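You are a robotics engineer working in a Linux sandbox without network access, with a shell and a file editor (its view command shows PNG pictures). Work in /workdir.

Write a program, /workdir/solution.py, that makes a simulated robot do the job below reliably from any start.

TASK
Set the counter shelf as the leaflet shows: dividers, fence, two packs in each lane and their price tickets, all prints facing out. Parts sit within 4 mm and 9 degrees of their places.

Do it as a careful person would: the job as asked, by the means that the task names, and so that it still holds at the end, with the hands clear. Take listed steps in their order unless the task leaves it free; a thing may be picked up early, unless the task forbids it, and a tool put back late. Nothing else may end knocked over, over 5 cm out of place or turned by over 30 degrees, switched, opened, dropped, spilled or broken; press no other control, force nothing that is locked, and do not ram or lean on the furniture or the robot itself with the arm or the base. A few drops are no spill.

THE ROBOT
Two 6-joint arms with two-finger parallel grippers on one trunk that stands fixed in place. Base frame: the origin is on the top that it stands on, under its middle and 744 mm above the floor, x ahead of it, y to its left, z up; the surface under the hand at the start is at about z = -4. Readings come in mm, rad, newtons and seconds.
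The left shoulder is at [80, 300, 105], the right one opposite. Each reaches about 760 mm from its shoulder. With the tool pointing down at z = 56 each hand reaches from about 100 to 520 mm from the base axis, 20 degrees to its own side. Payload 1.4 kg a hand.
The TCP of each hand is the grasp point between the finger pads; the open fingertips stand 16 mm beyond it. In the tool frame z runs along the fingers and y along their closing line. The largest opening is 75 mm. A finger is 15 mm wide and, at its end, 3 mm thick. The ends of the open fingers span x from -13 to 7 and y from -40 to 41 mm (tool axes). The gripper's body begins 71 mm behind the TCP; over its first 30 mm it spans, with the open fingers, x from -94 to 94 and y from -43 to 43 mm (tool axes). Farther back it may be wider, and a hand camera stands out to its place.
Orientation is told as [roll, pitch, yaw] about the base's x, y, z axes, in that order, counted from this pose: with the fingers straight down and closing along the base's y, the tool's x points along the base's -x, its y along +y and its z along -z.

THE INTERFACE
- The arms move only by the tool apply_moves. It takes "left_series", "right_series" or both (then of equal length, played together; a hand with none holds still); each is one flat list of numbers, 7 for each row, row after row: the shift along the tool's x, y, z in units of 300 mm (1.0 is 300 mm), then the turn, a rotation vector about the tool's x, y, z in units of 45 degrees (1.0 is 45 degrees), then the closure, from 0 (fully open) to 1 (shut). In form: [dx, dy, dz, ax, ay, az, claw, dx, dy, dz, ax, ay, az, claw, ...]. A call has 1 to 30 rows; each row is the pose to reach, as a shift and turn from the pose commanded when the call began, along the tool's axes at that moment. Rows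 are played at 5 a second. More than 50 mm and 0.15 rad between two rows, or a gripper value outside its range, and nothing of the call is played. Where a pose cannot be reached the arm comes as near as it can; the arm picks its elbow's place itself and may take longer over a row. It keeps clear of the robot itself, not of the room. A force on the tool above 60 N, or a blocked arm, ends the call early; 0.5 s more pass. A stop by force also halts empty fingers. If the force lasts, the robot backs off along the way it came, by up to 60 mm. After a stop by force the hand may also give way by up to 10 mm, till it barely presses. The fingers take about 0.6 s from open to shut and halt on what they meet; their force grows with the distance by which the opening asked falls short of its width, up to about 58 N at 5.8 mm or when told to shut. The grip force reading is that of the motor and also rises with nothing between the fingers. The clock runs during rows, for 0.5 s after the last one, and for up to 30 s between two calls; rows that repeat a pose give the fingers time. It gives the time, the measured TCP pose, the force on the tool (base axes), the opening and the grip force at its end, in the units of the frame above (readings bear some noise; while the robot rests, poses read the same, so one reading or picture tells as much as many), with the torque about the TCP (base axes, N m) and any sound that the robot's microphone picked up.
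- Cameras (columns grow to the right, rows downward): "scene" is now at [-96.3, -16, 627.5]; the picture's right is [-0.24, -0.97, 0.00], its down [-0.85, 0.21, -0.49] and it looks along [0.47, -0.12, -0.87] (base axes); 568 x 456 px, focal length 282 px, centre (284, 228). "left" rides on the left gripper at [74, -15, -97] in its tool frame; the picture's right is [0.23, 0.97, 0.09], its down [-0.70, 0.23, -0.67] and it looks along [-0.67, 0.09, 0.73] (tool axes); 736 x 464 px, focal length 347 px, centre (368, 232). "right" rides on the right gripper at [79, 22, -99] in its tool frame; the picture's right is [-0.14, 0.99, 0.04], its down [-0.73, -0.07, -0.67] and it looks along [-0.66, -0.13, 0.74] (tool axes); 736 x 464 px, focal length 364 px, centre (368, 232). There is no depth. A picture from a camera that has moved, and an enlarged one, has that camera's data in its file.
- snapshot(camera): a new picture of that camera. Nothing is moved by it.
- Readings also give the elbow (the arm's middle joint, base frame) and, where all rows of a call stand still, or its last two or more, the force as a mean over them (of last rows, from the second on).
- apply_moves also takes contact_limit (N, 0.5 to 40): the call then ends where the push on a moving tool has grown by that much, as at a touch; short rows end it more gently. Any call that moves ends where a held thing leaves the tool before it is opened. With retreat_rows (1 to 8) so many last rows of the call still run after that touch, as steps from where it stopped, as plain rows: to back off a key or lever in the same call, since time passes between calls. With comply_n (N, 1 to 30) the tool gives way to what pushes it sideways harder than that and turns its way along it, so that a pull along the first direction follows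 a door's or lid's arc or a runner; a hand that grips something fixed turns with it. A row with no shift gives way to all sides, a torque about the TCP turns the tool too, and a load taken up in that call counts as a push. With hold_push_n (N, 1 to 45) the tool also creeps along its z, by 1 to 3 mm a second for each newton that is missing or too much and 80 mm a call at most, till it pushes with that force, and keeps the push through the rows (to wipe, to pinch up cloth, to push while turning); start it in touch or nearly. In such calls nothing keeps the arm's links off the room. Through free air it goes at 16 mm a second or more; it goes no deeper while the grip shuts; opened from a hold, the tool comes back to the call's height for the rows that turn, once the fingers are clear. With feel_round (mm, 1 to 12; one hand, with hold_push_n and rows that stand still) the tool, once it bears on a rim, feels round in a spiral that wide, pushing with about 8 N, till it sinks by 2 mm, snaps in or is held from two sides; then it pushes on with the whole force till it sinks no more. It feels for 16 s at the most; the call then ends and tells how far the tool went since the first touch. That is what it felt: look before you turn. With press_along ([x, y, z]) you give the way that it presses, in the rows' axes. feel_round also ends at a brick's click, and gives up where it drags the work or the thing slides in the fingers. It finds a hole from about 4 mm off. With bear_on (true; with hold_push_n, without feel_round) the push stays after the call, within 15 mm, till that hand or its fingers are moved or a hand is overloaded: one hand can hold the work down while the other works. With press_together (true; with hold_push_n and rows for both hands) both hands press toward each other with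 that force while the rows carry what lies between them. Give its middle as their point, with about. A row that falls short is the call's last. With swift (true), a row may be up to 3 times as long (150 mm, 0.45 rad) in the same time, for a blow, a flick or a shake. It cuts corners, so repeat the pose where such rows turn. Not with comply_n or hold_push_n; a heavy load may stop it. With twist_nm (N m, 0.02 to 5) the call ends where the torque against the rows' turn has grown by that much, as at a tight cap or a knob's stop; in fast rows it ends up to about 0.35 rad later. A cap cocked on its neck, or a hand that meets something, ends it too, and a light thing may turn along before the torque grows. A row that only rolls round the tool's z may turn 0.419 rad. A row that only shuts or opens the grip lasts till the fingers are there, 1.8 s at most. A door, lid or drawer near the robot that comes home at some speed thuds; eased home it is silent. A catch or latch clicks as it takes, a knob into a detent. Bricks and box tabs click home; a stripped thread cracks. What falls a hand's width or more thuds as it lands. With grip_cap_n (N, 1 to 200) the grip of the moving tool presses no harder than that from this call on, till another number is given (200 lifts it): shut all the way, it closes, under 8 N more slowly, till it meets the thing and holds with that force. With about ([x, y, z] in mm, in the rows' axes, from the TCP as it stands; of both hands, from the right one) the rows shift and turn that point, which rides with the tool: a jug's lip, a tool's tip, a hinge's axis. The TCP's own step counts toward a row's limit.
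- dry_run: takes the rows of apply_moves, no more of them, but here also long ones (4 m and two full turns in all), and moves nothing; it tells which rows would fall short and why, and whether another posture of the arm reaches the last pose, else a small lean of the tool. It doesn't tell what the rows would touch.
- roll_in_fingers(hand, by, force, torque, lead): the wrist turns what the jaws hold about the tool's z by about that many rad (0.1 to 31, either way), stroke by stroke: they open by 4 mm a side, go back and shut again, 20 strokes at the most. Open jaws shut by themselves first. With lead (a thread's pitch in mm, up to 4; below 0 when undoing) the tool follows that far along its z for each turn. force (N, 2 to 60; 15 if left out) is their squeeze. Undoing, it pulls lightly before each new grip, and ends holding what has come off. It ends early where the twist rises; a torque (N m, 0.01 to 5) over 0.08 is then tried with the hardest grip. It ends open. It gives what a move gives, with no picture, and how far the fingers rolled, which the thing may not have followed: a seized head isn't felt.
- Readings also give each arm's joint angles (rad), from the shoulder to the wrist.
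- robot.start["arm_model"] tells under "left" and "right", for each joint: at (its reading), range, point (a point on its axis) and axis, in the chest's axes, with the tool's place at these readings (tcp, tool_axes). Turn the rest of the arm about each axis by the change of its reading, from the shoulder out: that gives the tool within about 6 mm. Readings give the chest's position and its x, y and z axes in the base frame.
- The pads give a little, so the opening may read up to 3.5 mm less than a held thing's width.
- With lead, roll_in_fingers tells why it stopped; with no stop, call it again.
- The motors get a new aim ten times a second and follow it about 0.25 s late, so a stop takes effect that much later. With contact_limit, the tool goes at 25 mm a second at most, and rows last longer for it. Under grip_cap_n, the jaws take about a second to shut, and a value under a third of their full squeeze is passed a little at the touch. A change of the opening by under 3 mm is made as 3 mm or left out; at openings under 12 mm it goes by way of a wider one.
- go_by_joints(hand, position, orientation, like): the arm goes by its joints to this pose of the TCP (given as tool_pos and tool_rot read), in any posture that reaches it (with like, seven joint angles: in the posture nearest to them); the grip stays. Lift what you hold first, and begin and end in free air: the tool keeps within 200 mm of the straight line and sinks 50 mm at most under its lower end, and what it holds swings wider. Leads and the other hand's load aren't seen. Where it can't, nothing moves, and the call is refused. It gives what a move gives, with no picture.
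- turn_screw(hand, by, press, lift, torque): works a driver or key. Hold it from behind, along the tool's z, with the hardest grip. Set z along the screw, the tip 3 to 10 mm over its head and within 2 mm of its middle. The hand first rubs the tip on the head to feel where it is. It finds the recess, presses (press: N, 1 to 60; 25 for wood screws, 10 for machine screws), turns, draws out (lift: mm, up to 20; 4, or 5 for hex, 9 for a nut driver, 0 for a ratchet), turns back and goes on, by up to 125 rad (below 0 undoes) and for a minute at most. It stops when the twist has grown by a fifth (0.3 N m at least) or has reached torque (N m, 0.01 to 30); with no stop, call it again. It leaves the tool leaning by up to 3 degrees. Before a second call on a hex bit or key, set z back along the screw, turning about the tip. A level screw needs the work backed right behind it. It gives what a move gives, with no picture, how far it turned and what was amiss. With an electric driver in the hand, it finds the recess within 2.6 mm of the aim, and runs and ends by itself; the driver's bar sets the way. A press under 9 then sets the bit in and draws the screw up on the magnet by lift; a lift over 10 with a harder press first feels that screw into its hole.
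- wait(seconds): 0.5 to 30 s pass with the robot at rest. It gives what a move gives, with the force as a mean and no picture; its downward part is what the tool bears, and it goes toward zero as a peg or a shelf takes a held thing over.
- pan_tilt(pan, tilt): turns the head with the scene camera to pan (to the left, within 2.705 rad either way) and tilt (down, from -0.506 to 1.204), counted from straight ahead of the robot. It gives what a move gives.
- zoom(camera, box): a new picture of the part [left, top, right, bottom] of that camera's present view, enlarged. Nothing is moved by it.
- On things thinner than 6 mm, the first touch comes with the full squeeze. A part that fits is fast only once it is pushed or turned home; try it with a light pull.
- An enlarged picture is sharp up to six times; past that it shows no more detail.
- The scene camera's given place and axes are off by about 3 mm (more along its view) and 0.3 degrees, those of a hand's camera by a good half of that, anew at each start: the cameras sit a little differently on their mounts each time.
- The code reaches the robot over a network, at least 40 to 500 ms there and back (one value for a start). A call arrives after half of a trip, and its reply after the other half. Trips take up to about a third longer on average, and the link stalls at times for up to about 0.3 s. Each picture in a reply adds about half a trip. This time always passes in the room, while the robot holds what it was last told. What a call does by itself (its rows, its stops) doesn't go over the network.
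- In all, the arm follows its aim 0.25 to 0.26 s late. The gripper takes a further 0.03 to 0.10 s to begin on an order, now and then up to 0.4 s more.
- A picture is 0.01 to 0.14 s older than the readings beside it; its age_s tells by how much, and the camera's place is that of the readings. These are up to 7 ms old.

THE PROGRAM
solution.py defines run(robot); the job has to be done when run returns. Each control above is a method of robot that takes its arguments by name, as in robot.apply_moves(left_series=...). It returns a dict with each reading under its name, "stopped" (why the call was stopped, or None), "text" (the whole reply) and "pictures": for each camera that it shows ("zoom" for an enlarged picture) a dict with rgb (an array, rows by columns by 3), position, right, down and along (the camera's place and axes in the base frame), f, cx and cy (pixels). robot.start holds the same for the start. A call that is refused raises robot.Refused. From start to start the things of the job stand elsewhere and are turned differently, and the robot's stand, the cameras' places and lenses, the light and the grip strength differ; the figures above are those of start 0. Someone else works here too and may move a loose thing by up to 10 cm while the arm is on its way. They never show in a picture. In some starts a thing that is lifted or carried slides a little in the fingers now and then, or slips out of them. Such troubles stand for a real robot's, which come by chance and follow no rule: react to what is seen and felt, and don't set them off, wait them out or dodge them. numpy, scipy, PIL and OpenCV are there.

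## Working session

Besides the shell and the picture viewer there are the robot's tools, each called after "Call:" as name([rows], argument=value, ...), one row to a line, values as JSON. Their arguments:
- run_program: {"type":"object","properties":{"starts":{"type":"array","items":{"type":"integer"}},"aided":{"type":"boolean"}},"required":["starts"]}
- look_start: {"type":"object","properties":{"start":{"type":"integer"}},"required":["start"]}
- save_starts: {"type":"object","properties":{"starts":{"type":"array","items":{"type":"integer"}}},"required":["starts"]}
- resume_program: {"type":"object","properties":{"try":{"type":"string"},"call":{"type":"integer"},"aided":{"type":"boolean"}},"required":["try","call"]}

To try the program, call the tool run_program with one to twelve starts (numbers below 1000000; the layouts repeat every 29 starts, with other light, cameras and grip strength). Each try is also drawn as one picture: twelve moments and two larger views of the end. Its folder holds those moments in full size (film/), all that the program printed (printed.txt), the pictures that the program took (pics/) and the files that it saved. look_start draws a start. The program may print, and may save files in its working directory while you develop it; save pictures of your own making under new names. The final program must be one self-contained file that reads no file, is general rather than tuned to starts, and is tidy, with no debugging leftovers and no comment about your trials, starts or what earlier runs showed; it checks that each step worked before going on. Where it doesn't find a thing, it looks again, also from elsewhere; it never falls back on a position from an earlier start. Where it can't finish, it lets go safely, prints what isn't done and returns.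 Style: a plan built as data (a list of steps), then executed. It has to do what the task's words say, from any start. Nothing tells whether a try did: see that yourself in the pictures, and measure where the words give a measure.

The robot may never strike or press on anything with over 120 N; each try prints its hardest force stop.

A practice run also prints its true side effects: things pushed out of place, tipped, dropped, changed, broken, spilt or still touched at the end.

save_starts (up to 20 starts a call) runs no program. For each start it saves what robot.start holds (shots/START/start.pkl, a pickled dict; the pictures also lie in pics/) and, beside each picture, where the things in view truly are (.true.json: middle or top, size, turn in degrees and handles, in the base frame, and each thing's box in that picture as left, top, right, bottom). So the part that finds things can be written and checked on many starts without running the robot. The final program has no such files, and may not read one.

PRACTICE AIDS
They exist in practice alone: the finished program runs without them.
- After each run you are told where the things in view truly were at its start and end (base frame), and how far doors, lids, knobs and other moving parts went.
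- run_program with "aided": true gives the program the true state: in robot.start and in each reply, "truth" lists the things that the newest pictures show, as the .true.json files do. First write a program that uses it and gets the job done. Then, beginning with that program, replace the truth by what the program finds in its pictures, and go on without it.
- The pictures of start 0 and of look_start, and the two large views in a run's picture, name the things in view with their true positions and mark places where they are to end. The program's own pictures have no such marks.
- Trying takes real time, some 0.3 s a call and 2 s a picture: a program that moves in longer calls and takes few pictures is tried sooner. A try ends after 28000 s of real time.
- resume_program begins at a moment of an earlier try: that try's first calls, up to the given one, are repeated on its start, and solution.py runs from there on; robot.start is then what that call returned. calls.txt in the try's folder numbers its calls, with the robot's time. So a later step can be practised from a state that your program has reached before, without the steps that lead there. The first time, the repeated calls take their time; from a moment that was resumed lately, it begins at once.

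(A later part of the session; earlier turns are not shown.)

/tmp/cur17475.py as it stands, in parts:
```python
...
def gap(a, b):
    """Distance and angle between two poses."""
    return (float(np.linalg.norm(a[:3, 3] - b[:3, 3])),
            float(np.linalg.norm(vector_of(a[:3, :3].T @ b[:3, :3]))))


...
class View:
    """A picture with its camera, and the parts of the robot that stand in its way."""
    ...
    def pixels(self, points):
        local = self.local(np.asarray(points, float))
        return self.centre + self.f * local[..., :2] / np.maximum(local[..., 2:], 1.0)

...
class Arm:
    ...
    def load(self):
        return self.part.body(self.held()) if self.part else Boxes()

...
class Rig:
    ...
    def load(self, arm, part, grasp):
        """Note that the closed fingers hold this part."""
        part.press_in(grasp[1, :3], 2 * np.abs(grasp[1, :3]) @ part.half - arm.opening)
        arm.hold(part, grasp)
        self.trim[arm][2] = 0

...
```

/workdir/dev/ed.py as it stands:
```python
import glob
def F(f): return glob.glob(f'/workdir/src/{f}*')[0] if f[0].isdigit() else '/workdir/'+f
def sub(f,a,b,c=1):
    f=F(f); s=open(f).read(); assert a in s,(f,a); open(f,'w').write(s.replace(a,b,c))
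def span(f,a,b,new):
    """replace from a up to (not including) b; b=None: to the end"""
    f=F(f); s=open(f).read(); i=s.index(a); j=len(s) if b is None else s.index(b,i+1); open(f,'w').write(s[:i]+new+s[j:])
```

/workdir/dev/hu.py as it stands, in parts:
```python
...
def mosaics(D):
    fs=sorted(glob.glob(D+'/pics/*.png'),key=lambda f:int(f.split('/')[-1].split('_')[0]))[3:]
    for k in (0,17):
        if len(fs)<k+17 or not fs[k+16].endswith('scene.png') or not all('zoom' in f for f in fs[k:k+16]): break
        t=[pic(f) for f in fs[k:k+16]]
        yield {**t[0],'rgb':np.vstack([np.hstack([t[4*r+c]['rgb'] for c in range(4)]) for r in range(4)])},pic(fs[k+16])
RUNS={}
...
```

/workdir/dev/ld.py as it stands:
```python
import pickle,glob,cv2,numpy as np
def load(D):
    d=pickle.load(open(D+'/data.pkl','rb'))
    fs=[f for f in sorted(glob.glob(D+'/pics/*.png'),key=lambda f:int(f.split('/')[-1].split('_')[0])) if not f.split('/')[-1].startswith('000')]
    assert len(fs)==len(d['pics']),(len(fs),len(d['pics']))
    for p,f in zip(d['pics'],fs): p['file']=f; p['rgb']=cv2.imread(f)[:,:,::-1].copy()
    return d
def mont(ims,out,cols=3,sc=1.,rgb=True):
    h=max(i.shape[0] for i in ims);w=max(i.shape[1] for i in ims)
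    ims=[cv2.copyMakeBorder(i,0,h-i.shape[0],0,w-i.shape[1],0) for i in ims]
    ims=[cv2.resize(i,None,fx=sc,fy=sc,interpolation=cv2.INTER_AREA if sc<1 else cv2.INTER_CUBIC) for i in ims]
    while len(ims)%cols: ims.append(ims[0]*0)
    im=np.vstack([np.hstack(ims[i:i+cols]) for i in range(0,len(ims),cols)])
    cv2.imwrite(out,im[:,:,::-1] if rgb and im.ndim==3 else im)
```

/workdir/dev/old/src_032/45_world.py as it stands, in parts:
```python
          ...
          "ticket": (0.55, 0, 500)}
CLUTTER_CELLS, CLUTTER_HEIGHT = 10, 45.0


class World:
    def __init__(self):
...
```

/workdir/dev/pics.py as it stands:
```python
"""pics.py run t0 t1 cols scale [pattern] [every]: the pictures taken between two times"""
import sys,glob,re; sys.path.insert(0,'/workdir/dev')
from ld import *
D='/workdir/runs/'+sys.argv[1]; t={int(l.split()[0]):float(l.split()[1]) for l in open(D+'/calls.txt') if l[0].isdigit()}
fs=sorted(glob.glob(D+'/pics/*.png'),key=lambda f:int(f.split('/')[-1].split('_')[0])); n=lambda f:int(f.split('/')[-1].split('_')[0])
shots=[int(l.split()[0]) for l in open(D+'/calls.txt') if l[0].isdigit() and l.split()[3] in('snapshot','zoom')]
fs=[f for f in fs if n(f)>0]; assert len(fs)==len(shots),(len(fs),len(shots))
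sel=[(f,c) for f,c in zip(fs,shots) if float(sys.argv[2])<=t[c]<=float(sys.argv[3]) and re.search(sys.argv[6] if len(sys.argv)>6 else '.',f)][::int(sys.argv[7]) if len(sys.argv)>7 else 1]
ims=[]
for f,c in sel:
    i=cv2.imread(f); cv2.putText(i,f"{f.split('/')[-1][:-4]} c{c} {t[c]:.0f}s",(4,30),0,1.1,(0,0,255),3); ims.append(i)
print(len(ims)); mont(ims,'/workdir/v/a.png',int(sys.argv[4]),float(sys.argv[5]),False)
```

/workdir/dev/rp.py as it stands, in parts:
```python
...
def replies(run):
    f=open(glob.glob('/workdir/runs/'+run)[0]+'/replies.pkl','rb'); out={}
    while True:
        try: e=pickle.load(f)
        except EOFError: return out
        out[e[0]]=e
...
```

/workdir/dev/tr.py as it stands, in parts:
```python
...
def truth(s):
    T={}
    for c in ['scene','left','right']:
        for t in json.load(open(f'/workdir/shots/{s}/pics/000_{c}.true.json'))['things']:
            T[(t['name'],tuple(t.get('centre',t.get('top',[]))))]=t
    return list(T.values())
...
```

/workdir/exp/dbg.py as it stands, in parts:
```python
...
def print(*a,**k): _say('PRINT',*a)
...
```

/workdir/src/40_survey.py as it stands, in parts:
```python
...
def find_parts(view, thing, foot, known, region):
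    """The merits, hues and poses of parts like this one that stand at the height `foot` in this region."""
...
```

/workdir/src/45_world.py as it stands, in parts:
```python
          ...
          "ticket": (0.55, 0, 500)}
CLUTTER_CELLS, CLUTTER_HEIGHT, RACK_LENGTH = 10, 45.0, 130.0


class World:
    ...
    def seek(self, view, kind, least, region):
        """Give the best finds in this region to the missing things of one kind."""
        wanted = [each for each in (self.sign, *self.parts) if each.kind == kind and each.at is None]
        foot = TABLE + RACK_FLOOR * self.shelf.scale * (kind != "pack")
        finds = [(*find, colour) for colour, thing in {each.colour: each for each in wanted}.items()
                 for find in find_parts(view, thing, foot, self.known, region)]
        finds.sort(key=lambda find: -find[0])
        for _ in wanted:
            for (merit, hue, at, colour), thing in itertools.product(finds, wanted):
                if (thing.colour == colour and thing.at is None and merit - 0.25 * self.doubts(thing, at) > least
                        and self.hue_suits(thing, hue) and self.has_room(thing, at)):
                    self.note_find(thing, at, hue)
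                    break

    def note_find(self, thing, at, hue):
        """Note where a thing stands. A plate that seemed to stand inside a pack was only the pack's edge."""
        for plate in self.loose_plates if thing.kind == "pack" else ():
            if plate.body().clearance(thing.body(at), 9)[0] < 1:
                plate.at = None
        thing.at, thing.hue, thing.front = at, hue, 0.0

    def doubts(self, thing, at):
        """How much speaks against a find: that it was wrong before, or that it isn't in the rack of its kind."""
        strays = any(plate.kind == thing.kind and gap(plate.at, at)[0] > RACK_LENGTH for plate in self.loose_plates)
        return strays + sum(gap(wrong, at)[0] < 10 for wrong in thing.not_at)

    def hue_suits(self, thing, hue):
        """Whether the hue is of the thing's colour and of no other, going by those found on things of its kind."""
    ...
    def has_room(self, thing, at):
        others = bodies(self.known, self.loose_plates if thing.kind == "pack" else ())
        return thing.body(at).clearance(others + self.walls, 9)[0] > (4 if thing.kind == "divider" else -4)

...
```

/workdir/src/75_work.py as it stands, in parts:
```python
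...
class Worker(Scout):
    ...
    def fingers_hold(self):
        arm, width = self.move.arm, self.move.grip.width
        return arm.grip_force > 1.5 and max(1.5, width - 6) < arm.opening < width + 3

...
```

```bash
cd /workdir/dev; cat > /tmp/c.py <<'E'
import sys; sys.path.insert(0,'/workdir/dev')
from hu import *
ims=[]
for s,P in ((48,(225,10,20)),(48,(290,-480,20)),(11,(444,-265,60))):
    v=View(next(mosaics(RUNS[s]))[0]); u=v.pixels(np.array(P,float)).astype(int); ims.append(v.rgb[u[1]-100:u[1]+100,u[0]-120:u[0]+120])
mont(ims,'/workdir/v/a.png',3,2.)
E
python /tmp/c.py
```

```text
(no output)
```

View /workdir/v/a.png

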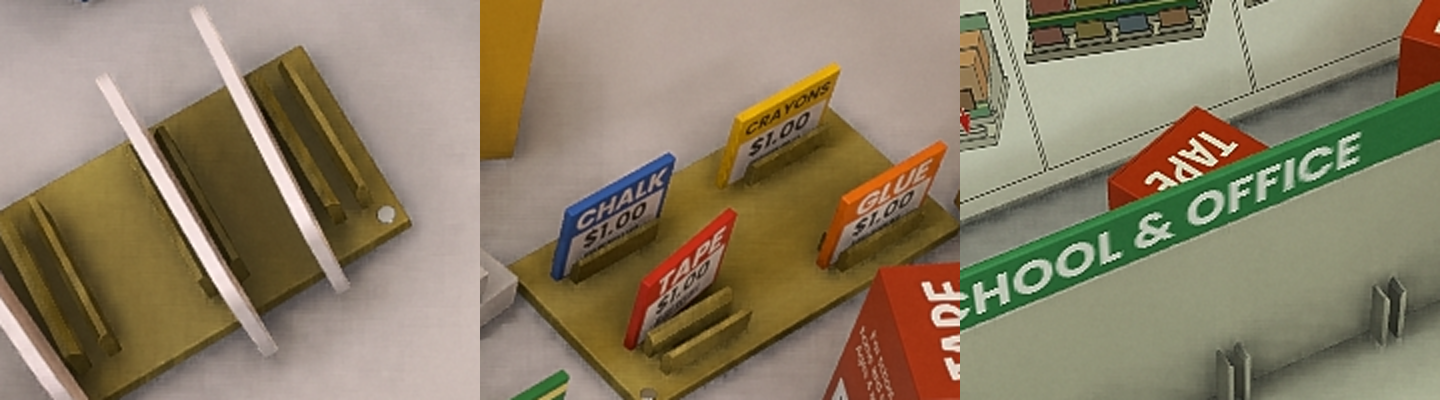

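```bash
cd /workdir; cat > /tmp/e.py <<'E'
import sys; sys.path.insert(0,'/workdir/dev')
from ed import *
sub('45','''        strays = any(plate.kind == thing.kind and gap(plate.at, at)[0] > RACK_LENGTH for plate in self.loose_plates)
''','''        strays = thing.kind != "pack" and any(
            gap(plate.at, at)[0] > RACK_LENGTH if plate.kind == thing.kind else gap(plate.at, at)[0] < RACK_REACH
            for plate in self.loose_plates)
''')
sub('45','''CLUTTER_CELLS, CLUTTER_HEIGHT, RACK_LENGTH = 10, 45.0, 130.0
''','''CLUTTER_CELLS, CLUTTER_HEIGHT = 10, 45.0
# How far apart two plates in one rack are at the most, and how far the rack reaches round each of them.
RACK_LENGTH, RACK_REACH = 130.0, 40.0
''')
E
python /tmp/e.py; cd dev; python hb.py 0 48; cd ..; cat dev/grips2.py | head -50; grep -n "fingers_hold" src/*.py; cat runs/045_start110/printed.txt
```

```text
48 missing ['orange pack', 'orange ticket'] WRONG [('yellow ticket', [225.0, 20.0], 'divider', 9)] 9
import glob,re,sys,json,pickle
import numpy as np
for run in sorted(sum((glob.glob('/workdir/runs/'+a) for a in sys.argv[1:]),[])):
    try: t=json.loads(open(run+'/truth.txt').readline().split(' ',1)[1]); f=open(run+'/replies.pkl','rb')
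    except Exception: continue
    t=t['things'] if isinstance(t,dict) else t
    size=[x['size'] for x in t if x['name'] in('tape pack','crayon box','chalk box','glue stick pack')][0]
    R={}
    while True:
        try: c,n,k,r,p=pickle.load(f)
        except EOFError: break
        if n=='apply_moves':
            h='left' if 'left_series' in k else 'right'; R[c]=(r[h+'_gripper_width'],r[h+'_grasp_force'],'crack' in r['text'].split('heard')[-1] and 'heard' in r['text'],k[h+'_series'][-1],h[0])
    out=[]; col='?'
    for l in open(run+'/log.txt'):
        w=l.split()
        if len(w)>3 and w[2]=='MOVE': col=w[3][0] if w[4]=='pack' else None; 
        if '  open 0 ' in l and col in('r','o') and float(w[4])>20:
            c=int(w[1][1:]); o=float(w[4]); W=size[0] if o>size[1]+2 else size[1]
            held=[]
            for k in sorted(R):
                if k>=c:
                    if R[k][3]<1 or R[k][0]<20: break
                    held.append(R[k])
            out.append(f"{col}{'W' if W==size[0] else 'n'} {W-o:.1f}>{W-min(x[0] for x in held):.1f}"+'!'*any(x[2] for x in held))
    print(run[14:].replace('_start',' '),' '.join(out))
src/75_work.py:43:    def fingers_hold(self):
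src/75_work.py:90:        if not self.fingers_hold():
src/75_work.py:112:        if not self.fingers_hold() or (False in verdicts and True not in verdicts):
src/75_work.py:240:        if arm.part and not self.fingers_hold():
Setback: the divider is not where it was.
Setback: the right arm: stopped in row 9 (right hand): the held thing left the tool; the commanded pose is now the measured one.
The yellow pack has slipped out of the fingers.
Setback: the orange pack is not seen in the fingers.
The orange pack has slipped out of the fingers.
Setback: the orange pack is not where it was.
Setback: the orange pack is not where it was.
Setback: no way is found to bring the orange pack to its place.
Setback: no way is found to bring the orange pack to its place.
Setback: no way is found to bring the orange pack to its place.
Setback: no way is found to bring the orange pack to its place.
Setback: no way is found to bring the orange pack to its place.
Setback: no way is found to bring the orange pack to its place.
Setback: no way is found to bring the orange pack to its place.
Setback: no way is found to bring the orange pack to its place.
Setback: no way is found to bring the orange pack to its place.
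Setback: no way is found to bring the orange pack to its place.
Setback: no way is found to bring the orange pack to its place.
Setback: no way is found to bring the orange pack to its place.
Setback: no way is found to bring the orange pack to its place.
Setback: no way is found to bring the orange pack to its place.
Setback: no way is found to bring the orange pack to its place.
Setback: no way is found to bring the orange pack to its place.
Setback: no way is found to bring the orange pack to its place.
Setback: no way is found to bring the orange pack to its place.
Setback: no way is found to bring the orange pack to its place.
Setback: no way is found to bring the orange pack to its place.
Setback: no way is found to bring the orange pack to its place.
Setback: no way is found to bring the orange pack to its place.
Not done: orange pack (front row).
```

```bash
cd /workdir; cat > /tmp/e.py <<'E'
import sys; sys.path.insert(0,'/workdir/dev')
from ed import *
span('45','''        finds = [(*find, colour)''','''    def note_find''','''        finds = [(*find, colour) for colour, thing in {each.colour: each for each in wanted}.items()
                 for find in find_parts(view, thing, foot, self.known, region) if find[0] > least]
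        for _ in wanted:
            offers = [(merit - 0.25 * self.doubts(thing, at), thing, at, hue) for merit, hue, at, colour in finds
                      for thing in wanted if thing.colour == colour and thing.at is None]
            for merit, thing, at, hue in sorted(offers, key=lambda offer: -offer[0]):
                if merit > least and self.hue_suits(thing, hue) and self.has_room(thing, at):
                    self.note_find(thing, at, hue)
                    break

''')
sub('75','''max(1.5, width - 6) < arm.opening''','''max(1.5, width / 2 - 3) < arm.opening''')
E
python /tmp/e.py; cd dev; python hb.py 0 48; cd ..; python dev/grips2.py '042_*' '043_*' '044_*' | cut -c1-170; python - <<'E'
import pickle,glob
f=open('/workdir/runs/042_start51/replies.pkl','rb')
while True:
    try: c,n,k,r,p=pickle.load(f)
    except EOFError: break
    if n=='apply_moves' and 'crack' in r['text'].split('heard')[-1] and 'heard' in r['text']: print(c,{a:b for a,b in k.items() if 'series' not in a},r['text'][:900])
E
```

```text
48 missing ['orange pack']  9
042 32 rW 1.6>1.6 oW 1.6>1.6 rn 1.4>1.4 rW 1.8>1.9 on 2.6>2.6 oW 1.8>1.8
042 49 rW 2.1>2.1 oW 1.7>1.7 rW 2.1>2.1 oW 1.7>1.7
042 51 rn 3.5>3.5! rW 1.2>1.2 on 0.3>0.5 oW 1.6>1.6 on 0.5>0.5 rn 0.6>0.6 rW 1.6>1.6 oW 2.5>2.5 oW 1.4>1.4 oW 1.6>1.7
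042 52 rW 2.2>2.2 oW 0.7>0.7 rW 1.8>1.8 oW 1.5>1.5 oW 1.1>1.1
042 57 rn 1.4>1.4 rW 1.0>1.0 oW 1.7>1.7 rn 1.4>1.4 rW 1.0>1.0 oW 1.0>1.0
042 58 rn 1.4>1.4 rW 1.6>1.6 oW 1.6>1.6 rn 1.1>1.1 rW 1.3>1.3 oW 2.0>2.0
042 59 rW 1.0>1.0 oW 0.7>0.7 rW 1.2>1.2 on 0.4>0.4 oW 1.2>1.2
042 60 rW 0.7>0.7 oW 0.7>0.7 rW 0.7>0.7 rW 0.4>0.4 on 0.7>0.7 oW 0.7>0.7
042 61 rW 1.5>1.5 oW 1.8>1.8 rn 2.8>2.8 rW 2.1>2.1 on 1.6>1.6 oW 1.5>1.5
042 62 rW 1.1>1.1 oW 0.8>0.8 rW 0.8>0.8 on 1.1>1.1 oW 1.1>1.1
042 63 rW 1.2>1.2 rW 1.2>1.2 oW 1.5>1.5 rW 1.2>1.2 oW 0.8>0.8 oW 0.8>0.8
042 64 rW 2.1>2.1 oW 1.9>1.9 rW 2.1>2.1 oW 1.5>1.5
043 51 rn 1.1>1.1 rW 1.7>1.7 on 0.5>0.5 oW 1.7>1.7 rn 0.8>0.8 rW 1.7>1.7 oW 1.6>1.6 oW 1.6>1.6
043 57 rn 2.1>2.1 rW 1.0>1.0 oW 1.0>1.0 rn 1.0>1.0 rW 1.0>1.0 on 0.3>0.3 oW 1.3>1.3
043 62 rW 0.8>0.8 oW 1.1>1.1 rW 1.4>1.4 on 0.8>0.8 oW 1.1>1.1
043 65 rn 0.2>0.2 rW 0.2>0.2 oW 0.6>0.6 rW 0.4>0.4 rW 0.6>0.6 on 0.0>0.0 oW 0.6>0.6
043 66 rW 2.0>2.0 rW 2.2>2.2 oW 1.4>1.4 rn 1.8>1.8 rW 2.4>2.4 oW 2.8>2.8
043 67 rW 0.9>0.9 oW 1.3>1.3 rW 1.3>1.3 oW 1.7>1.7
043 68 rW 0.8>0.8 on -0.1>-0.1 oW 0.7>0.7 rW 0.8>0.8 oW 0.7>0.7 oW 0.7>0.7
043 69 rW 1.0>1.0 on 0.3>0.3 oW 1.0>1.0 rn 0.0>0.1 rW 0.7>0.7 oW 1.0>1.0
043 70 rW 0.5>0.5 rW 1.0>1.0 oW 0.9>0.9 rn 1.0>1.0 rW 0.9>0.9 oW 0.9>0.9 oW 1.5>1.5
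043 71 rW 0.8>0.8 oW 1.0>1.0 rW 0.6>0.6 oW 0.6>0.6
043 72 rW 0.8>0.8 oW 0.8>0.8 rn 0.3>0.3 rW 0.8>0.8 oW 0.8>0.8
043 87 rn 1.8>1.8 rW 1.2>1.2 oW 1.2>1.2 rW 1.6>1.6 rW 1.4>1.4 oW 1.9>1.9
044 33 rW 0.9>0.9 oW 0.8>0.8 rW 0.9>0.9 on 0.9>0.9 oW 1.0>1.0
044 57 rn 0.6>0.6 rW 1.0>1.0 oW 1.0>1.0 rn 1.4>1.4 rW 1.0>1.0 on 0.3>0.3 oW 1.3>1.3
044 62 rW 1.1>1.1 oW 0.8>0.8 rW 1.1>1.1 on 0.8>0.8 oW 1.1>1.1
044 73 rW 0.3>0.3 oW 0.7>0.7 rn 0.4>0.4 rW 0.7>23.5 rW 0.7>0.7 oW 0.3>0.3
044 74 rW 0.0>0.1 oW 0.0>0.0 rW 0.0>0.0 on 0.1>0.1 oW 0.0>0.1
044 75 rW 0.7>0.7 oW 0.7>0.7 rn 1.0>1.0 rW 0.3>0.3 oW 0.7>0.7
044 76 rW 1.2>1.2 rW 0.8>0.8 oW 0.8>0.8 rn 0.8>0.8 rW 1.2>1.2 oW 1.6>1.6
044 77 rW 1.0>1.0 on 0.5>0.7 oW 1.0>1.0 rW 1.0>1.0 oW 0.8>0.8
044 79 rn 0.5>0.5 rW 1.2>1.2 oW 1.2>1.2 rW 1.2>1.2 rW 1.2>1.2 oW 0.8>0.8 oW 0.8>0.8
044 80 rn 2.2>2.2 rW 2.6>2.6 on 1.8>1.8 oW 2.6>2.6 rn 0.6>0.6 rW 2.6>2.6 oW 2.2>2.2 oW 2.2>2.2
044 82 rW 0.3>0.3 oW 0.3>0.3 rW 0.3>0.3 oW 0.3>0.3
044 86 rn -0.2>-0.2 rW 0.0>0.0 oW 0.0>0.0 rn -0.2>-0.2 rW 0.0>0.0 on -0.5>-0.5 oW 0.0>0.0
668 {'grip_cap_n': 8.2} time: 508.4
left_tool_pos: [235.1, 486.3, 62.8]
left_tool_rot: [-0.042, 0.066, -0.349]
left_force: [0.6, 0.5, 0.2]
left_mean force: [0.49, 0.33, 0.07]
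left_wrist_torque: [0.0, 0.06, 0.03]
left_gripper_width: 32.5
left_grasp_force: 5.5
left_joint angles: [-0.649, 0.115, 0.0, 1.969, 1.131, 1.604, -0.995]
left_elbow: [100.0, 330.1, 366.9]
right_tool_pos: [277.9, -299.6, 674.2]
right_tool_rot: [-3.137, -0.716, 3.136]
right_force: [0.2, 1.1, -1.5]
right_mean force: [0.11, 1.42, -1.86]
right_wrist_torque: [-0.02, -0.02, 0.03]
right_gripper_width: 75.0
right_grasp_force: 0.0
right_joint angles: [0.007, -0.599, 0.0, 1.503, -0.19, 1.574, -0.009]
right_elbow: [-68.9, -301.1, 323.1]
left joints allow a turn about the tool's z of: [1.047, -3.316]
chest position: [0.1, 0.0, 105.0]
chest axes: [[1.0, 0.0, 0.0], [0.0, 1.0, 0.0], [0.0, 0.0, 1.0]]
head pan, tilt: [0.183, 1.08]
heard: crack
```

```bash
cd /workdir; ls exp; awk '{print $4}' runs/045_start110/calls.txt | sort | uniq -c; grep -v "apply_moves$\|zoom$\|snapshot$\|dry_run$\|go_by_joints$" runs/045_start110/calls.txt | head
```

```text
base.py
dbg.py
e1.py
e2.py
e20.py
e21.py
e3.py
e30.py
e31.py
e32.py
e33.py
e34.py
e35.py
e4.py
e5.py
e6.py
    586 apply_moves
   1314 dry_run
      4 go_by_joints
    412 snapshot
    330 zoom
```

```bash
cd /workdir; cat exp/e35.py; echo ----; cat exp/e34.py; ls -d runs/*_* | grep -v "_start[0-9]*$" | tail; python dev/pics.py 045_start110 1100 1500 8 0.26 'right|left' 2
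```

```text
def _act(w,arm,openings,cap,tag=None):
    rows=[x for o in openings for x in (0,0,0,0,0,0,float(1-min(max(o,0),75)/75))]
    t=D.t; r=w.rig.read(w.rig.robot.apply_moves(**{arm.hand+'_series':rows},grip_cap_n=cap)); w.rig.closure[arm]=rows[-1]
    if r['stopped']: w.rig.aim[arm]=arm.q; w.rig.adrift.add(arm)
    crack='heard: crack' in r['text']; D.crack|=crack
    return f"{arm.opening}/{arm.grip_force}"+'!'*crack+'S'*bool(r['stopped'])+(f"({D.t-t:.1f})" if tag else '')
WAYS={
 'E6':lambda W:[([W-1.2]*3,6)],
 'E7':lambda W:[([W-1.8]*3,7.5)],
 'C10':lambda W:[([W-1.2]*3,10)],
 'C20':lambda W:[([W-1.2]*3,20)],
 'D':lambda W:[(list(np.linspace(W+5,W-1.2,20))+[W-1.2],200)],
 'B8':lambda W:[([0]*3,8.2)],
 'B10':lambda W:[([0]*3,10)],
 'B12':lambda W:[([0]*3,12)],
 'A':lambda W:[([0]*3,14)],
}
def close_on_part(w):
    arm,W=w.move.arm,w.move.grip.width; D.crack=False
    order=D.orders[D.k%len(D.orders)]; D.k+=1
    for name in order:
        out=[]
        for k in range(D.reps):
            s=[_act(w,arm,o,cap,k==0) for o,cap in WAYS[name](W)]
            o,cap=WAYS[name](W)[-1]
            if k==0: s.append(_act(w,arm,o[-1:]*5,cap))
            out.append('>'.join(s)); _act(w,arm,[W+(8,15,11)[k%3]]*2,max(cap,14))
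            if D.crack: break
        _say('TRY',w.move.part,round(W,1),name,' '.join(out))
        if D.crack: break
    raise Setback('test')
Worker.close_on_part=close_on_part
def _run(robot):
    w=Worker(robot); world=w.world; D.k=int(w.rig.pictures['scene']['rgb'].sum())%4
    for arm in w.rig.arms: w.rig.wake(arm)
    persist(w,lambda:world.lanes,w.survey)
    for arm in w.rig.arms: persist(w,lambda:arm.sightings>=5,w.calibrate,arm)
    for arm in w.rig.arms: arm.is_allowed=lambda *a:False
    for part in [p for p in world.loose if p.kind=='pack' and p.colour in D.colours]:
        if D.calls>520: break
        try:
            takes=ways_to_take(world,w.rig.arms,part)
            move=best_move(world,[Move(room.arm,part,grip,site,site,cost+grip.cost+(grip.width<43)) for cost,room,grip,site in takes])
            if move: w.take(move)
        except Setback as s: _say('PRINT',s); w.back_off()
    D.truth=[]

import os
def close_on_part(w):
    arm,W=w.move.arm,w.move.grip.width; D.crack=False
    if not hasattr(D,'j'): D.j=os.urandom(1)[0]
    play,cap,rows=D.ways[D.j%len(D.ways)]; D.j+=1; out=[]
    for k in range(D.reps):
        _act(w,arm,[W+play]*2,D.rel or cap)
        out.append(_act(w,arm,rows(W,play),cap,k==0))
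        if D.crack: break
    _act(w,arm,[W+12]*2,14)
    _say('TRY',w.move.part,round(W,1),play,cap,len(rows(W,play)),' '.join(out))
    raise Setback('test')
Worker.close_on_part=close_on_part
----

import os
def close_on_part(w):
    arm,W=w.move.arm,w.move.grip.width; D.crack=False
    if not hasattr(D,'j'): D.j=os.urandom(1)[0]
    play,cap,rows=D.ways[D.j%len(D.ways)]; D.j+=1; out=[]
    for k in range(D.reps):
        _act(w,arm,[W+play]*2,D.rel or cap)
        out.append(_act(w,arm,rows(W,play),cap,k==0))
        if D.crack: break
    _act(w,arm,[W+12]*2,14)
    _say('TRY',w.move.part,round(W,1),play,cap,len(rows(W,play)),' '.join(out))
    raise Setback('test')
Worker.close_on_part=close_on_part
22
```

View /workdir/v/a.png

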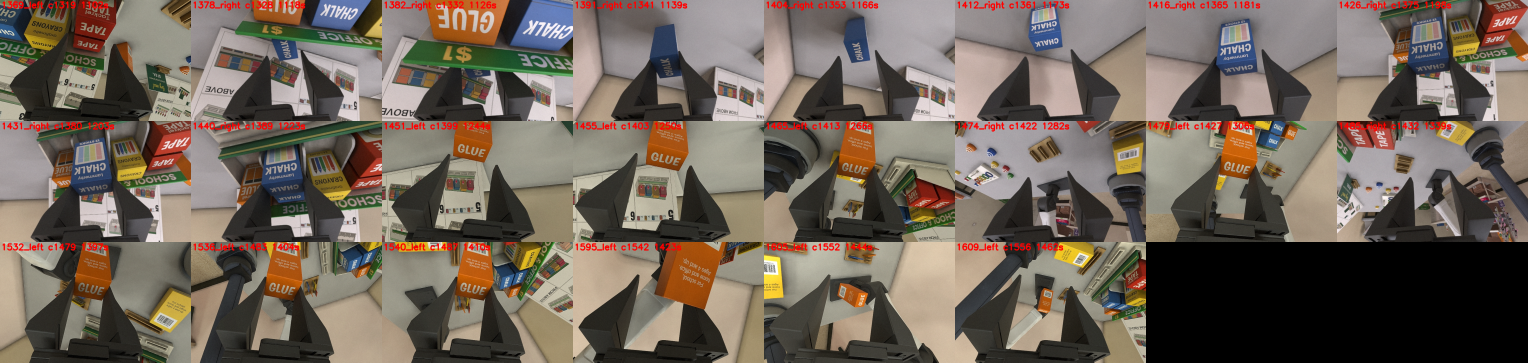

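```bash
cd /workdir; sed -n '1396,1414p' runs/045_start110/calls.txt | tr '\n' ';'; head -3 runs/045_start110/calls.txt; python - <<'E'
import pickle
T=pickle.load(open('/workdir/dev/truth.pkl','rb'))[23]
print([(t['name'],t['size'],t['centre']) for t in T if 'glue' in t['name']])
E
python dev/pics.py 045_start110 1249 1267 3 0.7 'left'; sed -n '/^class Grip/,/^class Site/p' src/60_plan.py
```

```text
1396 1238.5 s apply_moves;1397 1244.1 s apply_moves;1398 1244.2 s zoom;1399 1244.4 s snapshot;1400 1246.1 s apply_moves;1401 1246.2 s snapshot;1402 1249.8 s apply_moves;1403 1249.9 s snapshot;1404 1253.8 s apply_moves;1405 1253.9 s snapshot;1406 1256.1 s apply_moves;1407 1258.1 s apply_moves;1408 1261.7 s apply_moves;1409 1262.7 s apply_moves;1410 1262.8 s zoom;1411 1266.2 s apply_moves;1412 1266.3 s zoom;1413 1266.5 s snapshot;1414 1266.9 s snapshot;1 0.9 s go_by_joints
2 5.7 s apply_moves
3 6.7 s go_by_joints
[('glue stick pack', [52.0, 38.0, 90.0], [365.0, 170.0, 37.0]), ('glue stick pack', [52.0, 38.0, 90.0], [441.0, 149.0, 37.0])]
4
class Grip:
    """A way to hold a part."""
    tool: np.ndarray  # the tool's pose in the part's frame
    width: float
    cost: float

    def strain(self, part, rest):
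        """How awkward the grip is when the part rests so on the table; infinite if the hand comes too low."""
        height = np.abs(rest[2]) @ part.half
        tool = pose(UP * height, rest) @ self.tool
        if (tool[2, 2] > -0.55 or apply(tool, FINGERTIP)[2] < 2 * height - 34
                or gripper_body(self.width).placed(tool).corners()[..., 2].min() < 3):
            return math.inf
        return 6 * (1 + tool[2, 2]) ** 2


def grips_on(part, rest):
    """The grips from above on a part that rests so."""
    half, out = np.abs(rest) @ part.half, []
    for closing, flip, tilt, offset, depth in itertools.product(
            np.flatnonzero(half[:2] < (32 if part.kind == "pack" else 3)), (-1, 1), {*GRIP_TILTS, *-GRIP_TILTS},
            {side * offset for offset in GRIP_OFFSETS[part.kind] for side in (-1, 1)}, GRIP_DEPTHS[part.kind]):
        y, along = flip * np.eye(3)[closing], np.eye(3)[1 - closing]
        z = along * math.sin(tilt) - UP * math.cos(tilt)
        tip = along * (offset + 7 * math.sin(tilt)) + UP * (half[2] - depth)
        tool = pose(rotation=rest.T) @ pose(tip - FINGERTIP[2] * z, np.column_stack([np.cross(y, z), y, z]))
        cost = 1.5 * tilt ** 2 + abs(offset) / 30 + (GRIP_DEPTHS[part.kind][0] - depth) / 8
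        cost += sum(gap(tool, failed.tool)[1] < 0.3 for failed in part.failed_grips)
        if abs(offset) < half[1 - closing] - 8 and part.body(inverse(tool)).clearance(PALM, 4)[0] > 3:
            out.append(Grip(tool, 2 * half[closing], cost))
    return out


class Site:
```

View /workdir/v/a.png

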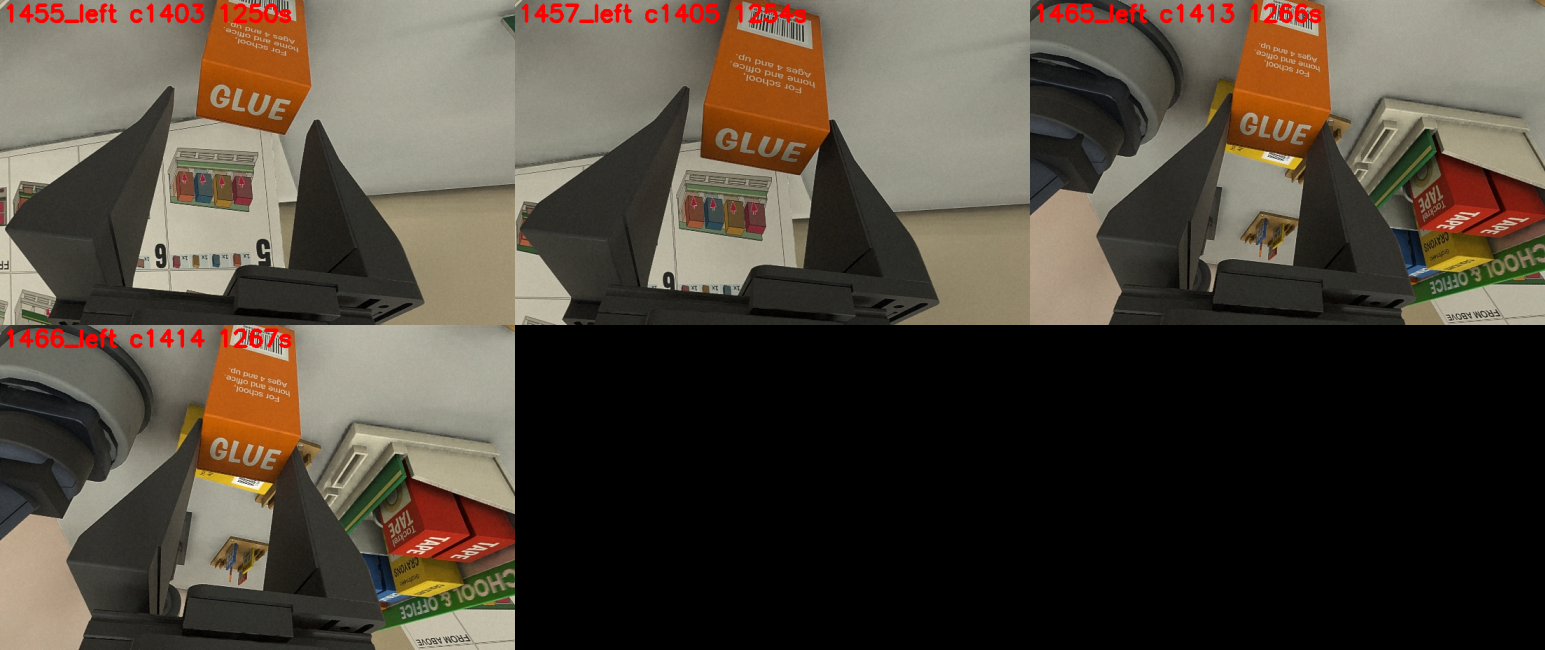

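```bash
cd /workdir; cat > exp/g0.py <<'E'
def run(robot):
    T=[robot.start.get('time',0)]
    def act(os,cap,**k):
        rows=[x for o in os for x in (0,0,0,0,0,0,float(1-min(max(o,0),75)/75))]
        r=robot.apply_moves(**{HAND+'_series':rows},grip_cap_n=cap,**k); c='crack' in r['text'].split('heard')[-1] and 'heard' in r['text']
        print(f"{os[-1]:.1f}@{cap}:{r[HAND+'_gripper_width']}/{r[HAND+'_grasp_force']}"+'!'*c+f"({r['time']-T[0]:.1f})",end=' '); T[0]=r['time']
        if c: raise StopIteration
        return r[HAND+'_gripper_width'],r[HAND+'_grasp_force']
    try: test(act)
    except StopIteration: pass
E
cat exp/g0.py - > solution.py <<'E'
HAND='left'
def test(act):
    for k in range(6):
        act([55]*3,8.2); act([0]*3,8.2); act([0]*5,8.2); act([64]*3,8.2); print()
E
```

```text
(no output)
```

Call:
resume_program(try="045_start110", call=1405)

```text
start 110: the program ran to its end; ended at 1258 s after 2 calls; force stops 0; side effects: lane glue broken; lane glue is still touched; picture: runs/046_start110/film.png
truly, at the start (base frame, mm): counter shelf middle [314.0, -103.0, 56.0], turned -83.0 degrees; shelf divider middle [273.0, 237.0, 21.0], turned -108.0 degrees; shelf divider middle [236.0, 203.0, 21.0], turned -95.0 degrees; shelf divider middle [255.0, 163.0, 21.0], turned -88.0 degrees; front fence middle [198.0, -56.0, 15.0], turned -96.0 degrees; tape pack middle [233.0, -474.0, 31.0], turned 171.0 degrees; tape pack middle [552.0, 246.0, 31.0], turned -144.0 degrees; crayon box middle [119.0, -24.0, 39.0], turned -112.0 degrees; crayon box middle [0.0, -161.0, 39.0], turned -141.0 degrees; yellow price ticket middle [211.0, -291.0, 15.0], turned -98.0 degrees; chalk box middle [442.0, -171.0, 35.0], turned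 -153.0 degrees; chalk box middle [357.0, -364.0, 35.0], turned 85.0 degrees; blue price ticket middle [179.0, -283.0, 15.0], turned -96.0 degrees; glue stick pack middle [365.0, 170.0, 37.0], turned -42.0 degrees; glue stick pack middle [441.0, 149.0, 37.0], turned 53.0 degrees; tester sign middle [506.0, 361.0, 52.0], turned -96.0 degrees
truly, at the end (base frame, mm): counter shelf middle [314.0, -103.0, 56.0], turned -83.0 degrees; shelf divider middle [334.0, -100.0, 31.0], turned -83.0 degrees; shelf divider middle [328.0, -32.0, 31.0], turned -83.0 degrees; front fence middle [286.0, -106.0, 25.0], turned -83.0 degrees; tape pack middle [345.0, 3.0, 47.0], turned -83.0 degrees; tape pack middle [302.0, -2.0, 47.0], turned -83.0 degrees; red price ticket middle [219.0, -368.0, 15.0], turned -96.0 degrees; crayon box middle [129.0, -23.0, 11.0], turned -97.0 degrees; crayon box middle [354.0, -63.0, 55.0], turned -83.0 degrees; yellow price ticket middle [211.0, -291.0, 15.0], turned -98.0 degrees; chalk box middle [319.0, -137.0, 51.0], turned -84.0 degrees; chalk box middle [361.0, -131.0, 51.0], turned -83.0 degrees; blue price ticket middle [179.0, -283.0, 15.0], turned -96.0 degrees; glue stick pack middle [369.0, -198.0, 53.0], turned -83.0 degrees; glue stick pack middle [441.0, 148.0, 37.0], turned 53.0 degrees; orange price ticket middle [192.0, -354.0, 15.0], turned -81.0 degrees
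55.0@8.2:54.5/0.4(2.1) 0.0@8.2:45.5/8.8!(2.0)
```

```bash
cd /workdir; cat exp/g0.py - > solution.py <<'E'
HAND='left'
def test(act):
    act([56]*3,8.2)
    for k in range(20):
        o=52.5-.5*k
        act([o]*3,200); act([o+4]*3,200); print()
E
```

```text
(no output)
```

Call:
resume_program(try="045_start110", call=1405)

```text
start 110: the program ran to its end; ended at 1283 s after 22 calls; force stops 0; side effects: lane glue broken; the hand isn't clear of lane glue; picture: runs/047_start110/film.png
truly, at the start (base frame, mm): counter shelf middle [314.0, -103.0, 56.0], turned -83.0 degrees; shelf divider middle [273.0, 237.0, 21.0], turned -108.0 degrees; shelf divider middle [236.0, 203.0, 21.0], turned -95.0 degrees; shelf divider middle [255.0, 163.0, 21.0], turned -88.0 degrees; front fence middle [198.0, -56.0, 15.0], turned -96.0 degrees; tape pack middle [233.0, -474.0, 31.0], turned 171.0 degrees; tape pack middle [552.0, 246.0, 31.0], turned -144.0 degrees; crayon box middle [119.0, -24.0, 39.0], turned -112.0 degrees; crayon box middle [0.0, -161.0, 39.0], turned -141.0 degrees; yellow price ticket middle [211.0, -291.0, 15.0], turned -98.0 degrees; chalk box middle [442.0, -171.0, 35.0], turned -153.0 degrees; chalk box middle [357.0, -364.0, 35.0], turned 85.0 degrees; blue price ticket middle [179.0, -283.0, 15.0], turned -96.0 degrees; glue stick pack middle [365.0, 170.0, 37.0], turned -42.0 degrees; glue stick pack middle [441.0, 149.0, 37.0], turned 53.0 degrees; tester sign middle [506.0, 361.0, 52.0], turned -96.0 degrees
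truly, at the end (base frame, mm): counter shelf middle [314.0, -103.0, 56.0], turned -83.0 degrees; shelf divider middle [334.0, -100.0, 31.0], turned -83.0 degrees; shelf divider middle [328.0, -32.0, 31.0], turned -83.0 degrees; front fence middle [286.0, -106.0, 25.0], turned -83.0 degrees; tape pack middle [345.0, 3.0, 47.0], turned -83.0 degrees; tape pack middle [302.0, -2.0, 47.0], turned -83.0 degrees; red price ticket middle [219.0, -368.0, 15.0], turned -96.0 degrees; crayon box middle [129.0, -23.0, 11.0], turned -97.0 degrees; crayon box middle [354.0, -63.0, 55.0], turned -83.0 degrees; yellow price ticket middle [211.0, -291.0, 15.0], turned -98.0 degrees; chalk box middle [319.0, -137.0, 51.0], turned -84.0 degrees; chalk box middle [361.0, -131.0, 51.0], turned -83.0 degrees; blue price ticket middle [179.0, -283.0, 15.0], turned -96.0 degrees; glue stick pack middle [369.0, -198.0, 53.0], turned -83.0 degrees; glue stick pack middle [441.0, 148.0, 37.0], turned 53.0 degrees; orange price ticket middle [192.0, -354.0, 15.0], turned -81.0 degrees
56.0@8.2:57.4/0.0(2.1) 52.5@200:52.5/0.1(1.5) 56.5@200:56.4/0.1(1.4) 
52.0@200:52.5/0.1(1.2) 56.0@200:56.4/0.0(1.2) 
51.5@200:51.8/2.3(1.4) 55.5@200:55.8/0.0(1.2) 
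51.0@200:51.5/3.7(1.3) 55.0@200:55.4/0.0(1.2) 
50.5@200:50.2/9.4(1.1) 54.5@200:55.1/0.0(1.2) 
50.0@200:49.5/9.9(1.0) 54.0@200:53.5/0.0(1.6) 
49.5@200:49.5/10.0(1.0) 53.5@200:53.5/0.1(1.5) 
49.0@200:49.2/10.1(1.2) 53.0@200:53.5/0.2(1.2) 
48.5@200:49.5/6.9(1.4) 52.5@200:52.5/0.1(1.2) 
48.0@200:49.2/9.3(1.4) 52.0@200:52.1/0.0(1.3) 
47.5@200:47.2/0.0!(1.1)
```

```bash
cd /workdir; for r in runs/039_* runs/040_* ; do grep -h TRY $r/log.txt 2>/dev/null | cut -c12-230 | sed "s/^/${r:5:3}_${r##*start} /" | head -4; done | head -60
```

```text
040_32 TRY red pack 53.1 C10 53.0/4.6(2.4)>53.0/5.1 51.5/0.1!S
040_32  TRY orange pack 38.7 B10 38.6/6.2(2.6)>38.6/6.2 37.8/10.2 37.8/9.4
040_32  TRY orange pack 38.7 B8 37.6/10.6(2.0)>37.6/10.8 37.6/10.3 37.6/9.7
040_32  TRY orange pack 38.7 E6 37.8/0.2!S(1.7)>37.8/0.1
040_49 TRY red pack 51.8 B10 50.3/7.4(2.6)>50.3/6.8 49.9/8.4 49.9/7.7
040_49 TRY red pack 51.8 B8 49.5/8.7(2.2)>49.5/9.0 49.5/8.5 49.5/8.4
040_49 TRY red pack 51.8 E6 50.7/2.1(1.5)>50.7/1.8 50.7/0.5 50.7/0.1
040_49 TRY red pack 51.8 C20 51.5/0.0(1.6)>51.5/0.0 51.5/0.1 51.1/0.0
040_51 TRY red pack 49.5 B10 48.3/10.6(2.7)>48.3/10.0 48.1/11.4 48.3/9.7
040_51 TRY red pack 49.5 B8 48.6/6.7(2.1)>48.6/7.2 48.8/5.3 48.4/8.7
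040_51 TRY red pack 49.5 E6 48.0/0.1!S(2.3)>48.0/0.1
040_51  TRY orange pack 49.5 E6 47.9/0.1!S(2.3)>47.9/0.0
040_52 TRY red pack 51.3 E6 50.2/8.6S(2.9)>50.2/8.8 50.5/4.0 50.2/7.7
040_52 TRY red pack 51.3 E7 50.2/6.9(2.0)>50.2/6.5 50.2/5.7 49.8/8.4
040_52 TRY red pack 51.3 C10 50.5/3.9(1.9)>50.5/3.9 49.8/8.8 51.7/0.0
040_52 TRY red pack 51.3 B8 49.4/8.8(2.4)>49.4/9.1 49.0/9.0 49.4/7.1
```

```bash
cd /workdir; for r in runs/041_* ; do grep -h TRY $r/log.txt 2>/dev/null | cut -c16-200 | sed "s/^/${r##*start} /; s/ pack//" | head -4; done | head -44
```

```text
32  red 53.1 7 8.2 15 51.7/7.2(3.8) 51.5/7.5 50.7/8.0 50.9/5.9 50.4/8.0 50.2/8.1 49.8/8.2 49.6/8.6 50.0/6.7 49.6/8.4
32  orange 38.7 7 10 3 37.8/10.2(2.0) 38.2/6.9 37.2/11.2 37.6/6.9 37.0/11.0 37.0/11.2 37.0/11.2 37.0/10.7 37.0/11.9 37.0/10.8
32  orange 53.1 2.5 8.2 3 52.6/9.1(1.4) 52.2/9.7 52.1/9.9 52.1/9.2 52.1/8.3 52.1/8.9 52.1/8.1 52.1/9.3 52.1/9.1 52.1/8.6
49 red 51.9 18 8.2 3 49.9/8.0(2.5) 50.3/5.7 50.3/5.5 49.9/8.1 50.3/6.4 49.5/8.2 49.5/8.6 48.8/5.6 48.4/9.3 48.4/8.3
49  orange 37.8 7 8.0 3 35.9/5.5(2.1) 35.1/9.7 35.5/9.6 35.1/10.3 35.1/9.6 35.1/9.3 35.1/9.6 35.1/9.5 35.1/9.8 35.1/9.1
49  red 51.9 7 8.2 15 50.3/8.5(3.8) 49.9/8.2 49.9/6.8 49.9/5.6 49.9/5.2 49.5/8.5 49.5/5.9 49.1/8.8 48.8/9.3 48.8/7.6
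52 red 51.3 7 8.0 3 50.9/5.9(2.0) 50.5/7.7 50.9/6.7 50.2/8.7 50.2/7.1 50.2/6.2 50.2/6.2 49.8/7.7 50.2/7.2 50.2/6.4
52  orange 51.3 7 8.2 15 50.5/7.4(4.2) 50.5/6.5 50.5/6.3 50.5/6.5 50.5/5.8 50.5/6.4 50.2/7.5 49.8/7.5 49.8/6.2 49.8/6.0
52  red 37.4 7 10 3 36.5/7.5(2.0) 36.5/6.8 36.5/5.9 33.8/9.2!
52  orange 51.3 2.5 8.2 3 50.9/6.8(1.5) 50.2/9.9 50.2/9.7 50.2/9.3 50.2/9.4 50.2/9.8 50.2/10.0 50.2/9.7 50.2/9.8 50.2/10.3
61  orange 38.8 2.5 8.2 3 37.8/7.7(1.5) 37.5/9.1 37.2/9.0 37.2/8.4 37.2/8.9 37.2/8.9 37.2/8.9 36.9/9.1 36.9/10.4 36.9/9.1
61  red 53.2 18 8.2 3 51.6/5.8(2.5) 51.3/6.4 51.3/5.5 48.6/7.3!
78 red 51.8 7 8.2 15 50.8/9.2(4.0) 51.2/6.8 50.8/9.2 50.8/9.7 51.2/6.4 50.5/10.7 51.2/6.9 51.2/5.1 50.8/8.7 51.2/5.5
78  red 51.8 7 10 3 50.8/9.0(2.1) 51.2/5.8 50.8/8.6 50.8/9.8 51.2/6.2 50.5/12.3 50.8/7.3 50.5/12.3 50.8/7.5 50.5/9.4
78  orange 37.8 2.5 8.2 3 37.0/11.2(1.9) 37.3/6.7 37.0/11.7 37.0/11.8 37.0/10.0 36.6/10.2 36.6/10.1 36.6/12.1 36.6/9.4 37.0/9.1
81 red 51.2 2.5 8.2 3 51.5/7.5(1.4) 51.1/12.6 51.5/8.0 51.5/7.3 51.1/11.9 51.5/7.3 51.5/9.3 51.5/7.4 51.1/10.9 51.5/7.4
81  orange 51.2 18 8.2 3 51.5/8.0(3.0) 51.1/12.5 51.5/8.0 51.1/12.2 51.5/8.4 51.1/12.3 51.5/7.6 51.5/6.4 51.1/12.1 51.5/7.2
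81  red 37.3 7 8.0 3 37.8/7.1(1.8) 37.5/10.3 37.5/11.4 37.5/12.1 37.5/11.1 37.5/11.8 37.5/11.7 37.5/11.5 37.5/7.7 37.5/10.6
81  orange 51.2 7 8.2 15 51.5/7.9(3.8) 51.5/10.5 51.1/10.7 51.1/10.4 51.5/7.9 51.5/7.7 51.1/10.6 51.1/11.3 51.1/11.5 51.5/8.3
```

```bash
cd /workdir; grep -h "TRY.* \(D\|C20\|C10\|E7\) " runs/039*/log.txt runs/040*/log.txt | cut -c16-150; cat > exp/g0.py <<'E'
import numpy as np
def run(robot):
    def act(os,cap,show=True,hand=None,**k):
        hand=hand or HAND
        rows=[x for o in os for x in (0,0,0,0,0,0,float(1-min(max(o,0),75)/75))]
        r=robot.apply_moves(**{hand+'_series':rows},grip_cap_n=cap,**k); c='crack' in r['text'].split('heard')[-1] and 'heard' in r['text']
        if show or c: print(f"{r[hand+'_gripper_width']}"+f"/{r[hand+'_grasp_force']}"*(hand==HAND)+'!'*c,end=' ')
        if c: raise StopIteration
        return r[hand+'_gripper_width'],r[hand+'_grasp_force']
    try: test(act)
    except StopIteration: pass
    robot.pan_tilt(pan=2.6,tilt=-.5)
E
cat exp/g0.py - > solution.py <<'E'
HAND='left'
def test(act):
    for hi,cap in ((53.2,200),(54.5,200),(56,200),(70,200),(56,8.2),(66,8.2)):
        print('\nfree',hi,cap,end=': ')
        for k in range(10): act([hi]*1,200,False,'right'); act([50]*1,cap,True,'right')
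    print(); act([56]*3,8.2)
    for k in range(40): act([50.8]*1,200); act([55.3]*1,200,False)
E
```

```text
red pack 53.1 C10 53.0/4.6(2.4)>53.0/5.1 51.5/0.1!S
red pack 51.8 C20 51.5/0.0(1.6)>51.5/0.0 51.5/0.1 51.1/0.0
 red pack 51.8 C10 49.5/1.1(2.3)>49.5/0.9 50.7/0.0 50.7/0.2
 red pack 51.8 C20 50.7/0.1(1.6)>50.7/0.1 49.5/1.0 51.5/0.2
 red pack 51.8 D 50.3/0.1(5.0)>50.3/0.0 50.3/0.1 50.3/0.1
 red pack 49.5 C10 48.6/6.9(2.3)>48.6/7.4 48.1/0.1!S
red pack 51.3 E7 50.2/6.9(2.0)>50.2/6.5 50.2/5.7 49.8/8.4
red pack 51.3 C10 50.5/3.9(1.9)>50.5/3.9 49.8/8.8 51.7/0.0
 red pack 37.4 C10 36.5/6.9(3.1)>36.5/7.5 35.3/7.9S 37.6/0.1
 red pack 37.4 E7 35.0/8.1(2.0)>35.0/8.6 35.7/3.0 35.3/4.6
 red pack 37.4 D 36.5/0.1(5.1)>36.5/0.1 36.5/0.1 36.5/0.0
 orange pack 51.3 C20 50.2/1.6(2.0)>50.2/2.1 50.2/0.0!
```

Call:
resume_program(try="045_start110", call=1405)

```text
start 110: the program ran to its end; ended at 1400 s after 133 calls; force stops 0; side effects: lane glue broken; the hand isn't clear of lane glue; picture: runs/048_start110/film.png
truly, at the start (base frame, mm): counter shelf middle [314.0, -103.0, 56.0], turned -83.0 degrees; shelf divider middle [273.0, 237.0, 21.0], turned -108.0 degrees; shelf divider middle [236.0, 203.0, 21.0], turned -95.0 degrees; shelf divider middle [255.0, 163.0, 21.0], turned -88.0 degrees; front fence middle [198.0, -56.0, 15.0], turned -96.0 degrees; tape pack middle [233.0, -474.0, 31.0], turned 171.0 degrees; tape pack middle [552.0, 246.0, 31.0], turned -144.0 degrees; crayon box middle [119.0, -24.0, 39.0], turned -112.0 degrees; crayon box middle [0.0, -161.0, 39.0], turned -141.0 degrees; yellow price ticket middle [211.0, -291.0, 15.0], turned -98.0 degrees; chalk box middle [442.0, -171.0, 35.0], turned -153.0 degrees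; chalk box middle [357.0, -364.0, 35.0], turned 85.0 degrees; blue price ticket middle [179.0, -283.0, 15.0], turned -96.0 degrees; glue stick pack middle [365.0, 170.0, 37.0], turned -42.0 degrees; glue stick pack middle [441.0, 149.0, 37.0], turned 53.0 degrees; tester sign middle [506.0, 361.0, 52.0], turned -96.0 degrees
truly, at the end (base frame, mm): counter shelf middle [314.0, -103.0, 56.0], turned -83.0 degrees; glue stick pack middle [441.0, 148.0, 37.0], turned 53.0 degrees; leaflet middle [603.0, -107.0, 133.0], turned -96.0 degrees

free 53.2 200: 50.2 50.2 50.2 50.2 50.2 50.2 50.2 50.2 50.2 50.2 
free 54.5 200: 50.2 50.2 50.2 50.2 50.2 50.2 50.2 50.2 50.2 50.2 
free 56 200: 50.2 50.2 50.2 50.2 50.2 50.2 50.2 50.2 50.2 50.2 
free 70 200: 50.2 50.2 50.2 50.2 50.2 50.2 50.2 50.2 50.2 50.2 
free 56 8.2: 50.2 49.2 50.2 50.5 50.5 51.5 49.8 49.8 50.2 50.2 
free 66 8.2: 51.8 51.5 50.5 51.5 51.5 49.2 51.5 51.5 50.8 50.8 
57.4/0.0 51.2/4.9 50.2/9.0 50.8/3.4 50.2/9.6 50.2/9.5 50.5/0.1!
```

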